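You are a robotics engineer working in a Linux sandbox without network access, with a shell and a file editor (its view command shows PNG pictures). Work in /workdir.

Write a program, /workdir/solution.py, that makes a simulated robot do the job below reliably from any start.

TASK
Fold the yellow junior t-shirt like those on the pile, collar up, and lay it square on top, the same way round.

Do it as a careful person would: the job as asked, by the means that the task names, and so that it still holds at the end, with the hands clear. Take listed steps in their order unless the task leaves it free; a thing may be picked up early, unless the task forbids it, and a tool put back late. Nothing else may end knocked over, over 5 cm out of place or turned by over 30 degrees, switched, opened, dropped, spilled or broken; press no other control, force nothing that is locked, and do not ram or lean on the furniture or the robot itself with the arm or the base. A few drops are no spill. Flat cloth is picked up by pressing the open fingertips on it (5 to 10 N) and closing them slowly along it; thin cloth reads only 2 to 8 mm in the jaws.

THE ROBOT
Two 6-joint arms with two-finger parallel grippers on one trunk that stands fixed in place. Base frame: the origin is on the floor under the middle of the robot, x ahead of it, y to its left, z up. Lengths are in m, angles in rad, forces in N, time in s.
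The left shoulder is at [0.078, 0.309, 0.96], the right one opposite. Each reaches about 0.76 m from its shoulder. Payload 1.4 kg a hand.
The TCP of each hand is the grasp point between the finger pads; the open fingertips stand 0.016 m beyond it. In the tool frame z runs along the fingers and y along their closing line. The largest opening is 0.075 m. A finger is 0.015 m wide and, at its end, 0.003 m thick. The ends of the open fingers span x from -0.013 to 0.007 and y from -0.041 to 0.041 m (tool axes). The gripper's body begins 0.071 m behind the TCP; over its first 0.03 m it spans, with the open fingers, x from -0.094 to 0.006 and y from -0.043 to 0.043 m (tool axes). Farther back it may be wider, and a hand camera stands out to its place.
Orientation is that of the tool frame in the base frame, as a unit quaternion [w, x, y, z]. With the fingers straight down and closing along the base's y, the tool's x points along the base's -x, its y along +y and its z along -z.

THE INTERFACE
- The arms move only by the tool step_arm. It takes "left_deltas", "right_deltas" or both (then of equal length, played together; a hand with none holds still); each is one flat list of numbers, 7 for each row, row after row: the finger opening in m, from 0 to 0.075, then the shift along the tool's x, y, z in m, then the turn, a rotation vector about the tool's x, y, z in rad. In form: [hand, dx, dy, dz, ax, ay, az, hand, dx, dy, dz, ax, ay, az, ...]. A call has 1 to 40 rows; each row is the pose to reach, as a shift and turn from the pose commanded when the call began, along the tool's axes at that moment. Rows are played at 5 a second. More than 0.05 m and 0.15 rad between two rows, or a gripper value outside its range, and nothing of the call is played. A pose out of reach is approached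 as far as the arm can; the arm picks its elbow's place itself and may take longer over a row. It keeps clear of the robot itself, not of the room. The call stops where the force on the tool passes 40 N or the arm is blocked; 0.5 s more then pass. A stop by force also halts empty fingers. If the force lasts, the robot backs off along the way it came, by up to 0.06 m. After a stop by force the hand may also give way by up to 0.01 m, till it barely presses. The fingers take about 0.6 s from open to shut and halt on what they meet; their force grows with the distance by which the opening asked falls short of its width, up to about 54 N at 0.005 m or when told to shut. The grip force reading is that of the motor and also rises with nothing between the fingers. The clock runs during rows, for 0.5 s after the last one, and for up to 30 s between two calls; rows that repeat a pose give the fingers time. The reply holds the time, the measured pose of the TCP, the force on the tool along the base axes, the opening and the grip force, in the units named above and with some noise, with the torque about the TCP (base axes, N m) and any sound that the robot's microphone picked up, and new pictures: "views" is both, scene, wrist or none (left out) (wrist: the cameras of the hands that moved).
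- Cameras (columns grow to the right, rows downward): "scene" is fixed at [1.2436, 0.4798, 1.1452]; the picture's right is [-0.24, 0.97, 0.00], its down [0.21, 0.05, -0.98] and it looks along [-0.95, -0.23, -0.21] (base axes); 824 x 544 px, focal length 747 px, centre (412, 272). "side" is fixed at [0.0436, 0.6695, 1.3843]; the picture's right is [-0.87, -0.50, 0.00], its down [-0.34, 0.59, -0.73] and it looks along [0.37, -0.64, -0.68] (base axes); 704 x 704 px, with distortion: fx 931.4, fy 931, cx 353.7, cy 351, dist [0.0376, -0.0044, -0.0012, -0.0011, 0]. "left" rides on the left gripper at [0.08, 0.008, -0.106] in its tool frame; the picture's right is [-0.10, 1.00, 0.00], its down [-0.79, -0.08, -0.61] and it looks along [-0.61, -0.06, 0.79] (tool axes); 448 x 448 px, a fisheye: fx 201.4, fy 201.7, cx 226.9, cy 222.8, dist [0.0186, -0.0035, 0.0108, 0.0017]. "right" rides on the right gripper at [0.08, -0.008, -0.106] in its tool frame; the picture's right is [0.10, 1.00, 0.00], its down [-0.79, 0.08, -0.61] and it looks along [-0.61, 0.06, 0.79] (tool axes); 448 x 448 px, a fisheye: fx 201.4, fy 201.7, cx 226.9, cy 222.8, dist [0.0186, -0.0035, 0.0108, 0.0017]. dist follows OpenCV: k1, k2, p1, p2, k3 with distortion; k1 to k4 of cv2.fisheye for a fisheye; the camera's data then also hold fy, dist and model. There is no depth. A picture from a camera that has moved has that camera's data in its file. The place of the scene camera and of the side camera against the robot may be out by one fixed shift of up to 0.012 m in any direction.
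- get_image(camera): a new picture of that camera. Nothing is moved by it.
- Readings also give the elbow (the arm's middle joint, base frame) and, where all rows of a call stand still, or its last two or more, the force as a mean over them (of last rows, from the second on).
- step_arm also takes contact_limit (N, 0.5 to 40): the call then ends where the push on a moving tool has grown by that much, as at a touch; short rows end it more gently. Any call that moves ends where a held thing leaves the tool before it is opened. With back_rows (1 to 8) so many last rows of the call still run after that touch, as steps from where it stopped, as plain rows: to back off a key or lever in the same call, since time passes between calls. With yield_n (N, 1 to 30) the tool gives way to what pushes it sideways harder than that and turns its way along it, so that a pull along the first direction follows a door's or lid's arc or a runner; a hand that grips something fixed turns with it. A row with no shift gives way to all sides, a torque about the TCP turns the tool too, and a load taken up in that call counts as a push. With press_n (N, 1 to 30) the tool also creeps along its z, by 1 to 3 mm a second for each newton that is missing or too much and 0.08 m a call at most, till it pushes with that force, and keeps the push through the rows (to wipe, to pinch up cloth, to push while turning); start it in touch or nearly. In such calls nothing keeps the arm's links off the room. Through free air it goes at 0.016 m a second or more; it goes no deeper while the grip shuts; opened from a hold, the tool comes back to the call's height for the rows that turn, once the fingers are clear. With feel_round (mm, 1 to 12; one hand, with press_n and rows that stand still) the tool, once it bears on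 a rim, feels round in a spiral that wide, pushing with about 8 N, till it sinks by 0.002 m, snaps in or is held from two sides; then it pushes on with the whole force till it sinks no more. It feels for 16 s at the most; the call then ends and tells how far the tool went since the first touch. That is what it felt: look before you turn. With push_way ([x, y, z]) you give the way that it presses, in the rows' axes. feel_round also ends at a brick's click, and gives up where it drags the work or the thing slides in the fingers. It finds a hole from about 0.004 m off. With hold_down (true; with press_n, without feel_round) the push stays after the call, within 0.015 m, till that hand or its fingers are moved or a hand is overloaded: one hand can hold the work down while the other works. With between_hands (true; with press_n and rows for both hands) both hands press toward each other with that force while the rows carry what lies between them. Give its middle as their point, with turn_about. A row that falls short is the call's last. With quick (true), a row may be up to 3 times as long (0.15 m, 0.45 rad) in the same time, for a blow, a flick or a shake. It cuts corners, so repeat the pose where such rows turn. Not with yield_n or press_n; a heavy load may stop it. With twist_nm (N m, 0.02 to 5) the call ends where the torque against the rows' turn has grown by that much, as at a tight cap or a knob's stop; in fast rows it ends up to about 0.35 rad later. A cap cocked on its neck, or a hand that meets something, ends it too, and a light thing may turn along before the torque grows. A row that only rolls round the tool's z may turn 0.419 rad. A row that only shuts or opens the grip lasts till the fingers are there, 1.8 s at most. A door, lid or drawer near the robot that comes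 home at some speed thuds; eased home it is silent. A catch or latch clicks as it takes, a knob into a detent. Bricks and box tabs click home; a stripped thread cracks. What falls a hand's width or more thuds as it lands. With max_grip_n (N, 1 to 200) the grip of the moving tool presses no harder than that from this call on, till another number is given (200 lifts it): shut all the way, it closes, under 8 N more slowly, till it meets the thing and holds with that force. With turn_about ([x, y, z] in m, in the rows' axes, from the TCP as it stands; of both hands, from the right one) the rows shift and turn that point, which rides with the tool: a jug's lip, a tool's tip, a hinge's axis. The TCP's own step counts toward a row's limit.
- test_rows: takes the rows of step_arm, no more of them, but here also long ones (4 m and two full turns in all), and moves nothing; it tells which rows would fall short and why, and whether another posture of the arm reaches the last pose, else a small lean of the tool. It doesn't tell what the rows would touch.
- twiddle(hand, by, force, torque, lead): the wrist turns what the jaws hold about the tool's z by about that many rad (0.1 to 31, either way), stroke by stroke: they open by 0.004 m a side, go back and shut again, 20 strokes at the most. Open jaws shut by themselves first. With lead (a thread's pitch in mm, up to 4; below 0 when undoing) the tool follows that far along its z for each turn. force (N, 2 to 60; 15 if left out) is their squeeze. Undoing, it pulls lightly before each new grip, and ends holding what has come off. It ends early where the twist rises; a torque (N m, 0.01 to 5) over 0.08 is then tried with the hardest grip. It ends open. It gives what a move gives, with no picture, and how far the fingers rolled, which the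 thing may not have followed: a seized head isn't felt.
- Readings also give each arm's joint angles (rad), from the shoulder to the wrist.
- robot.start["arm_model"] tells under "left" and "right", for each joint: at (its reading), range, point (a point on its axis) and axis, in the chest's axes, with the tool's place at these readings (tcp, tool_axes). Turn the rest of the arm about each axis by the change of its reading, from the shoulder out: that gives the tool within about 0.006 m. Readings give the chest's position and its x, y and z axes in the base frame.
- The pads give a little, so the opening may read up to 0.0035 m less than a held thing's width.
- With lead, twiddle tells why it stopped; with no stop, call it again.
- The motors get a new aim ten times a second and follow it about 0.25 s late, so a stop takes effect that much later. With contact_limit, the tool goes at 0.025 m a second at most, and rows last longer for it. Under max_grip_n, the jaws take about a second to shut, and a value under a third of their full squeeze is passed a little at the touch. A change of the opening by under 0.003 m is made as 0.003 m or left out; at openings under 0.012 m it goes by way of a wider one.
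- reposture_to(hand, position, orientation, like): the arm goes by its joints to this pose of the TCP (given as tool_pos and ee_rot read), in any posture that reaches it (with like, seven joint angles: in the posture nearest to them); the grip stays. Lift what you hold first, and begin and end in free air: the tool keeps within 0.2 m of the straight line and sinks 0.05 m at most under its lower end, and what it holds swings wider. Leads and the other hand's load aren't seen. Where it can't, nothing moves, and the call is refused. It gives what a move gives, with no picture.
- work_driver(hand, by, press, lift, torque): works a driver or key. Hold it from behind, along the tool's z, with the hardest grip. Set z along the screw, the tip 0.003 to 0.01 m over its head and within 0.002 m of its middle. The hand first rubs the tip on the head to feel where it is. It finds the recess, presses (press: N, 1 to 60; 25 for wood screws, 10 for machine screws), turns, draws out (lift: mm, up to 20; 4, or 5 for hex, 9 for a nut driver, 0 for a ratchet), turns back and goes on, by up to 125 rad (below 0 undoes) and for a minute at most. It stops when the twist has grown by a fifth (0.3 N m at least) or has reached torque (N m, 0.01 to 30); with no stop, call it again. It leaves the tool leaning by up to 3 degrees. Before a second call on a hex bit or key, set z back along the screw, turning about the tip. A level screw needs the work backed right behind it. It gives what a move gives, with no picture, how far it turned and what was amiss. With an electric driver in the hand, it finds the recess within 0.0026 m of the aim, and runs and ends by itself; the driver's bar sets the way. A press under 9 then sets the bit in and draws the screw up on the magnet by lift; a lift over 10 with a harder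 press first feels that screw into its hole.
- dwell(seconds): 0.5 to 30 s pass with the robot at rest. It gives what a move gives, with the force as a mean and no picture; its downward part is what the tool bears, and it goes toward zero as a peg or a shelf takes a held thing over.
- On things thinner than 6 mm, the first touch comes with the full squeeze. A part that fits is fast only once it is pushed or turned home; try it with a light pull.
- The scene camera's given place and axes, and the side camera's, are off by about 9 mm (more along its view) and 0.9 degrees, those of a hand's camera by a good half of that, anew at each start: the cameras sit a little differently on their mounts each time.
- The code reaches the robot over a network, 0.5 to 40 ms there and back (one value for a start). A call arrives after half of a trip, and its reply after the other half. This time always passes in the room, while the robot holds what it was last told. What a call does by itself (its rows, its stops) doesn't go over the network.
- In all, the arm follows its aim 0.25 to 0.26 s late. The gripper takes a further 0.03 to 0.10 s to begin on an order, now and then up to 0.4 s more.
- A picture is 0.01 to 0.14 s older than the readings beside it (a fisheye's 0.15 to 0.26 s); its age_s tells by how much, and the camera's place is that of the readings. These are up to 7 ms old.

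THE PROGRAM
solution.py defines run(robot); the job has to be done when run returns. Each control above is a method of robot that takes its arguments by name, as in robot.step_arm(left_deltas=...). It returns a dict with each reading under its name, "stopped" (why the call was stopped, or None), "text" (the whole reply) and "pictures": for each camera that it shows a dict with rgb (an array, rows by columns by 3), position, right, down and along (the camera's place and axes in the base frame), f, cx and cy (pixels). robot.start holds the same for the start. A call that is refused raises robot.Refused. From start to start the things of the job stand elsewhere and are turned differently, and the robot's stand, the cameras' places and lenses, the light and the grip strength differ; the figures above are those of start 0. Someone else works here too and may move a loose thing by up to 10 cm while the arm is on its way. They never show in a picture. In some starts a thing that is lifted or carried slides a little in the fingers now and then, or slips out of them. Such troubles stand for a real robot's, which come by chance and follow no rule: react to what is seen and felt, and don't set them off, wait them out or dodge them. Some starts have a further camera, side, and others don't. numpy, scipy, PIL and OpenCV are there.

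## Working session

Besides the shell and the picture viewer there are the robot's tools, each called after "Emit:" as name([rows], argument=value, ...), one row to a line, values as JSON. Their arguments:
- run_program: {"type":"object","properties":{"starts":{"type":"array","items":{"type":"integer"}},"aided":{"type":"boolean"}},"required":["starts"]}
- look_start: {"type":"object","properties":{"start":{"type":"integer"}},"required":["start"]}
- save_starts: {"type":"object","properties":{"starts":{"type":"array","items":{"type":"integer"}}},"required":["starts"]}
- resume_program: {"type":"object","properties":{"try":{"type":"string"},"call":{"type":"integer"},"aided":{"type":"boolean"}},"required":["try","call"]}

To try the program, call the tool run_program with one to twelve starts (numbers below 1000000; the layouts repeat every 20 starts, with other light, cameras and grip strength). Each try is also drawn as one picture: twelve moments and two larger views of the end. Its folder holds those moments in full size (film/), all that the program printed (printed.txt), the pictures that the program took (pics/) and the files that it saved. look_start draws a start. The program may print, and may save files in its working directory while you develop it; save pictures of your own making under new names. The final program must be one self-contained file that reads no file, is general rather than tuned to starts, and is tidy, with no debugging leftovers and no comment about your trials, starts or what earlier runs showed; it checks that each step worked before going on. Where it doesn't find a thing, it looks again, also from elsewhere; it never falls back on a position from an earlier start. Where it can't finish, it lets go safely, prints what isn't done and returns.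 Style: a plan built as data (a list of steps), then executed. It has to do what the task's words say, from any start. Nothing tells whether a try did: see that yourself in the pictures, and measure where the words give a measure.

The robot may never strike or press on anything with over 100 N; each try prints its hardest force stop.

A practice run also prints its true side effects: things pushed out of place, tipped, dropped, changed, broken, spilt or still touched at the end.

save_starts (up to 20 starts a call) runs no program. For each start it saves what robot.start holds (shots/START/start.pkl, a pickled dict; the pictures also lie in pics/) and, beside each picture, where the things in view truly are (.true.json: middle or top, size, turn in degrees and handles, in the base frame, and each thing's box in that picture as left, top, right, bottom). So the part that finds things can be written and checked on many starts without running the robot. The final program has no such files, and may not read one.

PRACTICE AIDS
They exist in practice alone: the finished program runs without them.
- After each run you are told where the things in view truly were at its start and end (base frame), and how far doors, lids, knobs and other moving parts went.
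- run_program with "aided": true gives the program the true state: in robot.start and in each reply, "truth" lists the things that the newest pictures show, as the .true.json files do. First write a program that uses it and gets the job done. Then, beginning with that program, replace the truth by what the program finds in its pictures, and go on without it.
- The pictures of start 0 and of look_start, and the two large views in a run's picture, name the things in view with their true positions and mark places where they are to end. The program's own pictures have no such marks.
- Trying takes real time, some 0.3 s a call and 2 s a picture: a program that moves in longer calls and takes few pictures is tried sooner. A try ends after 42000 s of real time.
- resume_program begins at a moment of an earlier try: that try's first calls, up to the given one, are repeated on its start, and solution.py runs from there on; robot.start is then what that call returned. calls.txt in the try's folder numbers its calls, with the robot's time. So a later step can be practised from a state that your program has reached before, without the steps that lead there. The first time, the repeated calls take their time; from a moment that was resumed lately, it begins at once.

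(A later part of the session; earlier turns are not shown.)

View /workdir/v/a.png

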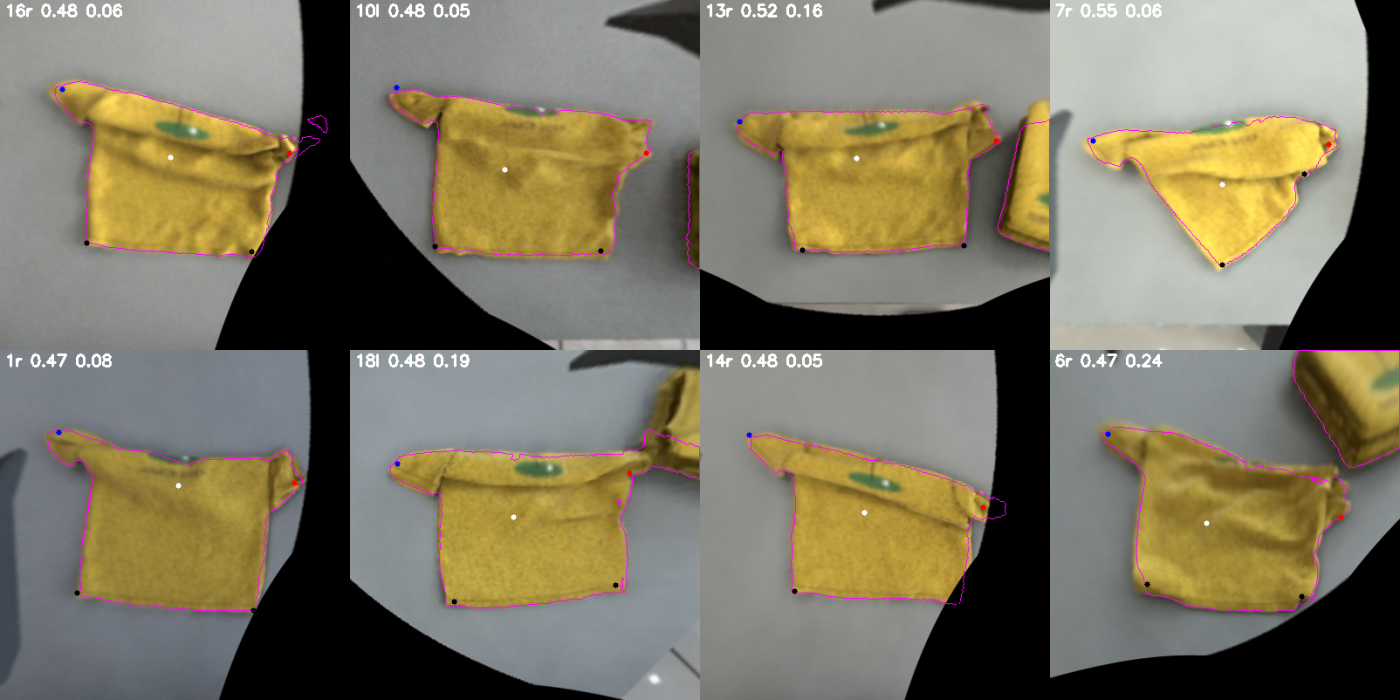

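View /workdir/v/s.png

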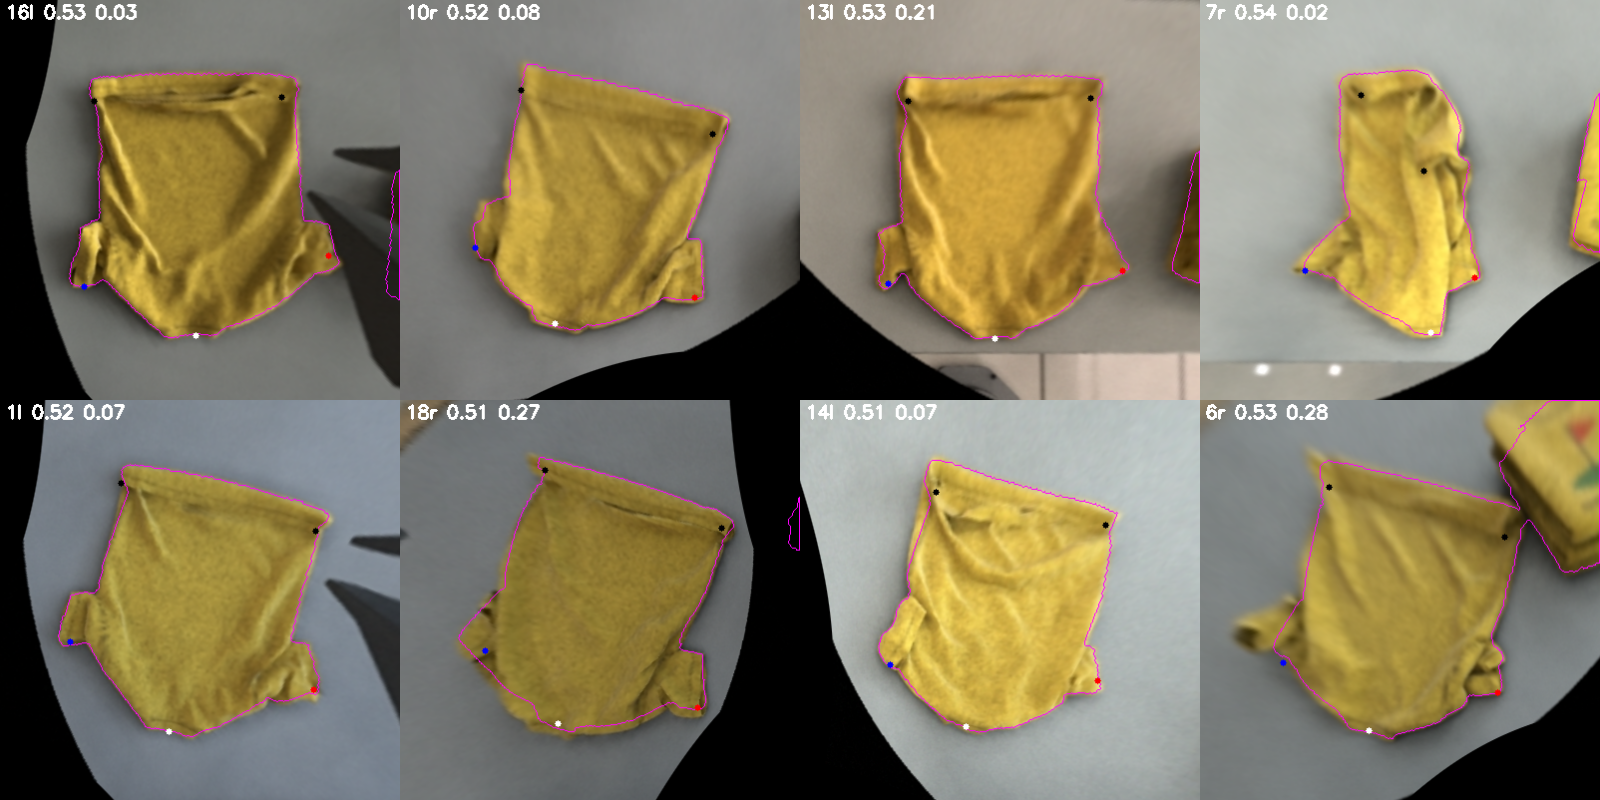

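```bash
cd /workdir && wc -l src/*.py && cat src/a_head.py && cat src/b_arm.py
```

```text
   90 src/a_head.py
  376 src/b_arm.py
  247 src/c_view.py
  172 src/d_find.py
  148 src/e_push.py
   95 src/f_site.py
  216 src/g_job.py
 1344 total
"""Fold the loose t-shirt like those on the pile and lay it square on top."""
import re
from collections import namedtuple

import cv2
import numpy as np
from numpy import radians as rad
from scipy import ndimage
from scipy.optimize import least_squares, minimize
from scipy.spatial import ConvexHull
from scipy.spatial.transform import Rotation

HANDS = ("left", "right")
TABLE = 0.738  # height of the table top
TRAVEL = 0.90  # fingertips at this height clear all that lies on the table
PILE_TOP = 0.802
HALF = np.array([0.1145, 0.0945])  # half the pile's length and width
PRINT_LEVEL = 0.793  # height of the print on the pile
# The middles of the print's flag and green from the middle of a folded shirt: toward the collar, to the left.
FLAG, GREEN = np.array([0.003, -0.007, 0.0]), np.array([-0.056, 0.0015, 0.0])
UP = np.array([0.0, 0.0, 1.0])

Pose = namedtuple("Pose", "tip frame")
Place = namedtuple("Place", "middle heading")  # on the table; a shirt's heading points to its collar


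class Setback(Exception):
    """A step did not work; the job may be taken up again from what is seen."""


def unit(angle):
    return np.stack([np.cos(angle), np.sin(angle), np.zeros_like(angle, float)], -1)


def at(point, z):
    return np.array([point[0], point[1], z])


def bearing(vector):
    return np.arctan2(vector[..., 1], vector[..., 0])


def wrap(angle):
    return (angle + np.pi) % (2 * np.pi) - np.pi


def length(vector):
    return np.linalg.norm(vector, axis=-1)


def combinations(*values):
    """Every combination of the values, as one flat array for each."""
    return [grid.ravel() for grid in np.meshgrid(*values, indexing="ij")]


def turn(axis, angle):
    """Rotation matrices about the base axis 0, 1 or 2."""
    angle = np.asarray(angle, float)
    i, j = (axis + 1) % 3, (axis + 2) % 3
    matrix = np.zeros(angle.shape + (3, 3))
    matrix[..., axis, axis] = 1
    matrix[..., i, i] = matrix[..., j, j] = np.cos(angle)
    matrix[..., j, i] = np.sin(angle)
    matrix[..., i, j] = -np.sin(angle)
    return matrix


def spin(vector):
    """Rotation matrices from rotation vectors."""
    vector = np.asarray(vector, float)
    return Rotation.from_rotvec(vector.reshape(-1, 3)).as_matrix().reshape(vector.shape + (3,))


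def rotvec(first, second):
    """The turn from one frame to another, in the axes of the first."""
    return Rotation.from_matrix(np.swapaxes(first, -1, -2) @ second).as_rotvec()


def downward(yaw, tilt=0.0, toward=None):
    """Fingers down, the camera looking along yaw; then the tips swung by tilt toward a heading."""
    toward = yaw if toward is None else toward
    return turn(2, toward) @ turn(1, -tilt) @ turn(2, yaw - toward) @ np.diag([-1.0, 1.0, -1.0])


def abreast(middle, ahead, width, lean=0.0, tilt=0.0):
    """Both hands side by side, cameras outward, the tips leaning together and tilted ahead."""
    swing = spin(-tilt * unit(ahead + np.pi / 2))
    return {hand: Pose(middle + side * width / 2 * unit(ahead + np.pi / 2),
                       swing @ downward(ahead - side * np.pi / 2, lean))
            for hand, side in zip(HANDS, (1, -1))}
# ---------------------------------------------------------------- the arms

class Arm:
    """Kinematics of one arm. Joints: heading, shoulder, elbow, wrist pitch, wrist yaw, roll."""

    UPPER, FORE, BEND, WRIST, SHOULDER = 0.264, 0.2522, 0.24, 0.0739, 0.02
    TIP = np.array([-0.003, 0.0, 0.016])  # fingertip from the TCP, tool axes
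    HAND = np.array([0.0437, 0.0, 0.1665]) + TIP  # fingertip from the wrist
    LOW = np.array([-2.5, -1.5, 0.0, -1.536, -1.536, -2.059])
    HIGH = np.array([2.5, 2.059, 3.054, 1.536, 1.536, 2.059])
    STIFFNESS = np.array([46.0, 70.0, 65.0, 20.0, 10.0, 4.0])
    # Outermost points of the hand from the fingertip: camera, rail ends, motor.
    CORNERS = np.array([[0.086, 0, -0.138], [-0.037, 0.065, -0.116], [-0.037, -0.065, -0.116],
                        [-0.087, 0, -0.116]])
    # The arm as balls: link, centre in the link's axes, radius.
    BALLS = np.array([
        (0, 0, 0, .12, .04), (0, 0, 0, .2, .046), (0, 0, 0, .273, .062),
        (1, -.035, 0, .06, .062), (1, -.032, 0, .121, .04), (1, 0, 0, .186, .036),
        (2, 0, 0, .013, .048), (2, 0, 0, .083, .036), (2, -.069, 0, .076, .034),
        (3, -.047, 0, -.14, .034), (3, -.05, .03, -.095, .028), (3, -.05, -.03, -.095, .028),
        (3, -.085, 0, -.095, .02), (3, .085, 0, -.13, .018), (3, -.02, 0, -.05, .022),
        (3, 0, 0, -.01, .01)])
    # Errors found by calibration: joint zeros, sag under weight, camera turn, camera shift, base shift.
    USUAL = np.r_[np.zeros(6), rad([0, 0.25, -1.3, 0.6, 0.5, 0]), np.zeros(9)]
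    SPREAD = np.r_[[0.04] * 6, rad([0.01, 0.1, 0.4, 0.3, 0.5, 0.3]), [0.007] * 3, [0.004] * 3, [0.01] * 3]

    def __init__(self, hand):
        self.nominal_base = np.array([0.06, 0.3 if hand == "left" else -0.3, 0.96])
        self.errors = self.USUAL.copy()
        self.parked = self.solve(self.base * [1, 1.4, 1] + [0.3, 0, 0], downward(0))[0]

    @property
    def base(self):
        return self.nominal_base + self.errors[18:]

    def links(self, q):
        """Origin and frame of upper arm, forearm, wrist and hand (the last at the fingertip)."""
        heading = turn(2, q[..., 0])
        upper = heading @ turn(1, q[..., 1])
        fore = upper @ turn(1, q[..., 2] - self.BEND)
        wrist = upper @ turn(1, q[..., 2] + q[..., 3])
        tool = wrist @ turn(0, -q[..., 4]) @ turn(2, q[..., 5])
        shoulder = self.base + self.SHOULDER * heading[..., 0]
        elbow = shoulder + self.UPPER * upper[..., 2]
        hinge = elbow + self.FORE * fore[..., 2]
        tip = hinge + self.WRIST * wrist[..., 2] + tool @ self.HAND
        return [Pose(shoulder, upper), Pose(elbow, fore), Pose(hinge, wrist), Pose(tip, tool)]

    def pose(self, q):
        return self.links(q)[3]

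    def solve(self, tip, frame):
        """Joints for a pose, and the arm's length that is left to spare."""
        wrist = tip - frame @ self.HAND - self.base
        heading = np.arctan2(wrist[..., 1], wrist[..., 0])
        local = turn(2, -heading) @ frame
        pitch = np.arctan2(local[..., 0, 2], local[..., 2, 2]) % (2 * np.pi)
        local = turn(1, -pitch) @ local
        yaw = np.arcsin(np.clip(local[..., 1, 2], -1, 1))
        roll = np.arctan2(-local[..., 0, 1], local[..., 0, 0])
        out = np.hypot(wrist[..., 0], wrist[..., 1]) - self.SHOULDER - self.WRIST * np.sin(pitch)
        up = wrist[..., 2] - self.WRIST * np.cos(pitch)
        span = np.hypot(out, up)
        bend = np.arccos(np.clip((span ** 2 - self.UPPER ** 2 - self.FORE ** 2)
                                 / (2 * self.UPPER * self.FORE), -1, 1))
        shoulder = np.arctan2(out, up) - np.arctan2(self.FORE * np.sin(bend),
                                                    self.UPPER + self.FORE * np.cos(bend))
        elbow = bend + self.BEND
        q = np.stack([heading, shoulder, elbow, pitch - shoulder - elbow, yaw, roll], -1)
        return q, self.UPPER + self.FORE - span

    def freedom(self, q, spare, tip, frame):
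        """How far a posture is from joint limits, full stretch and the robot's own beam."""
        read = q - self.errors[:6]
        limits = np.minimum(read - self.LOW, self.HIGH - read).min(-1)
        points = tip[..., None, :] + np.vstack([self.CORNERS, np.zeros(3)]) @ np.swapaxes(frame, -1, -2)
        beam = np.maximum(points[..., 0] - 0.185, abs(points[..., 1]) - 0.53).min(-1)
        return np.minimum(limits, 8 * np.minimum(spare, beam))

    def postures(self, tip, frame):
        """Joints, frames and freedom for poses, the roll being given up where it runs out."""
        roll = self.solve(tip, frame)[0][..., 5] - self.errors[5]
        frame = frame @ turn(2, np.clip(roll, -1.93, 1.93) - roll)
        q, spare = self.solve(tip, frame)
        return q, frame, self.freedom(q, spare, np.broadcast_to(tip, q.shape[:-1] + (3,)), frame)

    def balls(self, q):
        """The balls' centres where the robot itself takes them to be."""
        links = self.links(q - self.errors[:6])
        return np.stack([links[int(b[0])].tip + links[int(b[0])].frame @ b[1:4] for b in self.BALLS], -2) - self.errors[18:]

    def axes(self, q):
        """A point on each joint's axis, and its direction."""
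        upper, fore, wrist, hand = self.links(q)
        centre = wrist.tip + self.WRIST * wrist.frame[..., 2]
        across = upper.frame[..., 1]
        return (np.stack([self.base + 0 * centre, upper.tip, fore.tip, wrist.tip, centre, centre], -2),
                np.stack([UP + 0 * centre, across, across, across, -wrist.frame[..., 0],
                          hand.frame[..., 2]], -2))

    def torques(self, q, point, force):
        points, directions = self.axes(q)
        return (np.cross(point[..., None, :] - points, force) * directions).sum(-1)

    def weight(self, q):
        """The torque of the arm's weight in each joint, as a share of its usual size."""
        points = self.axes(q)[0]
        hand = points[..., 4, :] + self.pose(q).frame @ [0.005, 0, 0.05]
        masses = [(points[..., 1:3, :].mean(-2), 1.4, 2), (points[..., 2:4, :].mean(-2), 1.0, 3),
                  (points[..., 4, :], 0.8, 4), (hand, 0.7, 6)]
        total = sum(self.torques(q, centre, -9.8 * mass * UP) * (np.arange(6) < borne_by)
                    for centre, mass, borne_by in masses)
        return total / [1, 8, 5, 1, 0.5, 0.5]

    def misreading(self, q):
        """True joint angles less those that the motors read."""
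        return self.errors[:6] + self.errors[6:12] * self.weight(q)

    def as_read(self, q):
        return q - self.misreading(q - self.misreading(q))

    def pressing(self, q, force):
        """The aim under which the soft arm stays at q and pushes with that force."""
        return q + self.torques(q, self.pose(q).tip, force[..., None, :]) / self.STIFFNESS


def gap(left, right):
    """Clearance between two arms given as balls."""
    radii = Arm.BALLS[:, 4]
    distance = np.linalg.norm(left[..., :, None, :] - right[..., None, :, :], axis=-1)
    return (distance - radii[:, None] - radii).min((-1, -2))


class Motion:
    """Moves the arms. Poses are true ones; what the motors are told is corrected for their errors."""

    LEANS = rad(np.array([(out, side) for out in np.arange(-40, 105, 4) for side in np.arange(-32, 33, 8)]))
    GAP = 0.028

    def __init__(self, robot):
        self.robot = robot
        self.reply = robot.start
        self.arms = {hand: Arm(hand) for hand in HANDS}
        self.aim = {hand: self.reading(hand) for hand in HANDS}
        self.jaws = {hand: min(0.075, self.opening(hand)) for hand in HANDS}

    def reading(self, hand):
        w, x, y, z = self.reply[hand + "_ee_rot"]
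        frame = Rotation.from_quat([x, y, z, w]).as_matrix()
        arm = self.arms[hand]
        return arm.solve(self.reply[hand + "_tool_pos"] + frame @ Arm.TIP + arm.errors[18:], frame)[0]

    def opening(self, hand):
        return self.reply[hand + "_opening"]

    def aimed(self, hand):
        return self.aim[hand] + self.arms[hand].misreading(self.aim[hand])

    def reached(self, hand):
        q = self.reading(hand)
        return q + self.arms[hand].misreading(q)

    def pose(self, hand):
        return self.arms[hand].pose(self.aimed(hand))

    def lag(self, hand):
        return self.arms[hand].pose(self.reached(hand)).tip - self.pose(hand).tip

    def height(self, hand):
        return self.arms[hand].pose(self.reached(hand)).tip[2]

    def play(self, rows, jaws=None, views="none", tries=3, **options):
        """Send rows of joint angles; jaws is one opening, or one for each row."""
        count = len(next(iter(rows.values())))
        deltas, ends = {}, {}
        for hand, q in rows.items():
            arm = self.arms[hand]
            aims = arm.as_read(np.asarray(q)[:40])
            openings = np.broadcast_to(self.jaws[hand] if jaws is None else jaws, count)[:40]
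            start, poses = arm.pose(self.aim[hand]), arm.pose(aims)
            shift = (poses.tip - start.tip - (poses.frame - start.frame) @ Arm.TIP) @ start.frame
            deltas[hand + "_deltas"] = np.column_stack([openings, shift, rotvec(start.frame, poses.frame)]).ravel().tolist()
            ends[hand] = aims[-1], float(openings[-1])
        self.reply = self.robot.step_arm(views=views if count <= 40 else "none", **deltas, **options)
        stopped, short = self.reply["stopped"], re.search(r"out of reach.*?row (\d+)", self.reply["text"])
        for hand, (aim, opening) in ends.items():
            self.aim[hand], self.jaws[hand] = aim, opening
            if stopped or short:
                self.aim_anew(hand, settle=not stopped)
        if stopped or (short and not tries):
            raise Setback(f"a move ended early ({stopped or 'out of reach'})")
        if short or count > 40:
            first, lead = (min(int(short[1]), count - 1), 3) if short else (40, 1)
            rest = {hand: [*np.linspace(self.aimed(hand), q[first], lead + 1)[1:], *q[first + 1:]] for hand, q in rows.items()}
            if np.ndim(jaws):
                jaws = [jaws[first]] * lead + list(jaws[first + 1:])
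            self.play(rest, jaws, views, tries - bool(short), **options)

    def aim_anew(self, hand, settle):
        """Take up the aim from where the hand is; after a pose out of reach the robot has to be told so."""
        self.aim[hand] = self.reading(hand)
        if settle:
            try:
                position, orientation, like = (np.asarray(self.reply[f"{hand}_{name}"]).tolist()
                                               for name in ("tool_pos", "ee_rot", "joint angles"))
                self.reply = self.robot.reposture_to(hand=hand, position=position, orientation=orientation, like=like)
            except self.robot.Refused:
                pass

    def follow(self, paths, speed, hold=0, **options):
        """Play closely spaced joint paths at a steady pace."""
        pace = 1e-6
        for hand, q in paths.items():
            tip, frame = self.arms[hand].pose(q)
            shifts = np.linalg.norm(np.diff(tip - frame @ Arm.TIP, axis=0), axis=1)
            turns = np.linalg.norm(rotvec(frame[:-1], frame[1:]), axis=1)
            pace = np.maximum(pace, np.maximum(shifts / (speed / 5), turns / 0.13))
        clock = np.r_[0, np.cumsum(pace)]
        count = int(np.ceil(clock[-1]))
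        times = np.arange(1, count + hold + 1) / count * clock[-1]
        self.play({hand: np.column_stack([np.interp(times, clock, joint) for joint in q.T])
                   for hand, q in paths.items()}, **options)

    def options(self, hand, pose, level, before=None):
        """Postures that lean away from a pose, with the cost of each."""
        arm = self.arms[hand]
        heading = bearing(pose.tip - arm.base)
        leans = self.LEANS @ [unit(heading - np.pi / 2), unit(heading)]
        q, frame, freedom = arm.postures(pose.tip, spin(leans) @ pose.frame)
        lowest = pose.tip[2] + (frame[:, 2] @ Arm.CORNERS.T).min(-1)
        fault = 40 * np.maximum(0, 0.1 - freedom) + 150 * np.maximum(0, TABLE + 0.025 - lowest)
        cost = self.LEANS ** 2 @ [1, 1.5] + level * frame[:, 2, 1] ** 2 + fault
        if before is not None:
            cost = cost + 0.3 * ((q - before) ** 2).sum(-1)
        return q, cost

    def pick(self, options):
        """The cheapest of the hands' postures that keep the arms apart, and their cost."""
        best = []
        for hand in HANDS:
            q, cost = options.get(hand, (self.aimed(hand)[None], np.zeros(1)))
            order = np.argsort(cost)[:60]
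            best.append((q[order], cost[order]))
        for count in (1, 12, 60):
            left, right = (self.arms[hand].balls(q[:count]) for hand, (q, _) in zip(HANDS, best))
            tight = np.maximum(0, self.GAP - gap(left[:, None], right[None]))
            if not tight.all():
                break
        total = best[0][1][:count, None] + best[1][1][None, :count] + 150 * tight
        picks = np.unravel_index(total.argmin(), total.shape)
        return {hand: q[i] for hand, (q, _), i in zip(HANDS, best, picks) if hand in options}, total.min()

    def choose(self, poses, level=0.0, before=None):
        """Joints as near to the poses as reach and room allow, and their cost."""
        return self.pick({hand: self.options(hand, pose, level, before and before[hand])
                          for hand, pose in poses.items()})

    def upright(self, hand, tip, yaw):
        """The most upright posture that has both fingertips on one level, and its cost."""
        arm, tilts = self.arms[hand], rad(np.arange(-44, 61, 4))
        frames = downward(yaw + 0 * tilts, tilts)
        q, spare = arm.solve(tip, frames)
        costs = tilts ** 2 + 0.05 * q[:, 5] ** 2 + 40 * np.maximum(0, 0.2 - arm.freedom(q, spare, arm.pose(q).tip, frames))
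        return q[costs.argmin()], costs.min()

    def carry(self, waypoints, speed=0.15, **options):
        """Move the fingertips along straight lines through waypoints, each a pose for each hand."""
        last = {hand: self.pose(hand) for hand in waypoints[0]}
        chosen = [{hand: self.aimed(hand) for hand in last}]
        for goal in waypoints:
            shifts = {hand: goal[hand].tip - last[hand].tip for hand in last}
            turns = {hand: rotvec(last[hand].frame, goal[hand].frame) for hand in last}
            count = int(max(np.linalg.norm(shifts[hand]) / 0.03 + np.linalg.norm(turns[hand]) / 0.25
                            for hand in last)) + 1
            for share in np.arange(1, count + 1) / count:
                poses = {hand: Pose(tip + share * shifts[hand], frame @ spin(share * turns[hand]))
                         for hand, (tip, frame) in last.items()}
                chosen.append(self.choose(poses, before=chosen[-1])[0])
            last = goal
        self.follow({hand: np.array([q[hand] for q in chosen]) for hand in last}, speed, **options)

    def sweep(self, hand, joints, speed):
        """Move one fingertip along straight lines through these postures."""
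        arm = self.arms[hand]
        frames = arm.pose(np.concatenate([np.linspace(a, b, 8) for a, b in zip(joints, joints[1:])])).frame
        ends = arm.pose(joints).tip
        tips = np.concatenate([np.linspace(a, b, 8) for a, b in zip(ends, ends[1:])])
        self.follow({hand: arm.solve(tips, frames)[0]}, speed)

    def shift(self, shifts, speed=0.15, **options):
        """Move hands by a vector each, without turning them."""
        poses = {hand: self.pose(hand) for hand in shifts}
        self.carry([{hand: Pose(tip + shifts[hand], frame) for hand, (tip, frame) in poses.items()}],
                   speed, **options)

    def glide(self, joints, **options):
        """Go through free air by the joints, on a route that keeps the arms apart and off the work."""
        start = {hand: self.aimed(hand) for hand in HANDS}
        goal = {**start, **joints}
        parked = {hand: arm.parked for hand, arm in self.arms.items()}
        detours = [[], [{**start, "left": goal["left"]}], [{**start, "right": goal["right"]}],
                   [{**start, "left": parked["left"]}, {**goal, "left": parked["left"]}],
                   [{**start, "right": parked["right"]}, {**goal, "right": parked["right"]}], [parked]]
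        routes = []
        for detour in detours:
            stops = [start, *detour, goal]
            paths = {hand: np.vstack([np.linspace(a[hand], b[hand], 30) for a, b in zip(stops, stops[1:])])
                     for hand in HANDS}
            routes.append((self.hazard(paths), len(routes), paths))
            if routes[-1][0] < 0.002:
                break
        paths = min(routes)[2]
        self.follow({hand: q for hand, q in paths.items() if hand in joints or np.ptp(q, axis=0).any()},
                    0.22, **options)

    def hazard(self, paths):
        """By how much a route comes too near the other arm, the robot's beam or the work."""
        def worse(values, enough):
            return max(0, min(enough, values[0], values[-1]) - values.min())

        total = worse(gap(*(self.arms[hand].balls(paths[hand]) for hand in HANDS)), self.GAP)
        for hand, q in paths.items():
            tip, frame = self.arms[hand].pose(q)
            total += worse(tip[:, 2], TRAVEL - 0.03) + worse(self.arms[hand].freedom(q, 1, tip, frame), 0.05)
        return total

    def hover(self, spots, park=False):
        """Go to above these poses; the other hand may be sent out of the way."""
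        options = {hand: (arm.parked[None], np.zeros(1)) for hand, arm in self.arms.items() if park}
        for hand, (tip, frame) in spots.items():
            options[hand] = self.options(hand, Pose(at(tip, max(TRAVEL - 0.01, tip[2] + 0.05)), frame), 0)
        self.glide(self.pick(options)[0])

    def rise(self, hands):
        self.shift({hand: max(0.02, TRAVEL - self.pose(hand).tip[2]) * UP for hand in hands}, 0.12)

    def relax(self, hand):
        """Stop pushing, without moving the fingertips."""
        self.follow({hand: np.array([self.aimed(hand), self.reached(hand)])}, 0.1)

    def touch(self, spots):
        """Lower the fingertips till they meet what lies at these poses; gives how they trailed in the air."""
        self.carry([{hand: Pose(tip + 0.03 * UP, frame) for hand, (tip, frame) in spots.items()}], 0.12, hold=1)
        lags = {hand: self.lag(hand) for hand in spots}
        free = dict(spots)
        for height in np.arange(0.002, -0.035, -0.008):
            self.follow({hand: np.array([self.aimed(hand), self.arms[hand].solve(tip - lags[hand] + height * UP, frame)[0]])
                         for hand, (tip, frame) in free.items()}, 0.06)
            free = {hand: spot for hand, spot in free.items() if (self.lag(hand) - lags[hand])[2] < 0.004}
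            if not free:
                return lags
        raise Setback("the fingertips met nothing")

    def pinch(self, spots, jaws, force=8.0):
        """From above, press the open fingertips on the cloth at these poses and close them along it."""
        spots = {hand: self.arms[hand].pose(q) for hand, q in self.choose(spots, level=8)[0].items()}
        self.jaws.update(dict.fromkeys(spots, jaws))
        lags = self.touch(spots)
        rows = {}
        for hand, (tip, frame) in spots.items():
            arm = self.arms[hand]
            tip = at(tip, min(self.height(hand), tip[2] + 0.008)) - lags[hand] * [1, 1, 0.5]
            aim = arm.pressing(arm.solve(tip, frame)[0], -force * UP)
            rows[hand] = [(self.aimed(hand) + aim) / 2] + [aim - [0, 0.0005 * row, 0, 0, 0, 0] for row in range(7)]
        self.play(rows, [jaws] * 2 + [0] * 6, max_grip_n=40)

    def tension(self):
        """By how much the cloth between the hands holds them back."""
        across = self.pose("left").tip - self.pose("right").tip
        return (self.lag("right") - self.lag("left")) @ across / length(across)

    def let_go(self, hands, jaws=0.03):
        """Open the fingers, draw them back out of the cloth and rise."""
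        self.play({hand: [self.aimed(hand)] * 3 for hand in hands}, jaws)
        self.shift({hand: -0.05 * self.pose(hand).frame[:, 2] for hand in hands}, 0.1)
        self.rise(hands)
```

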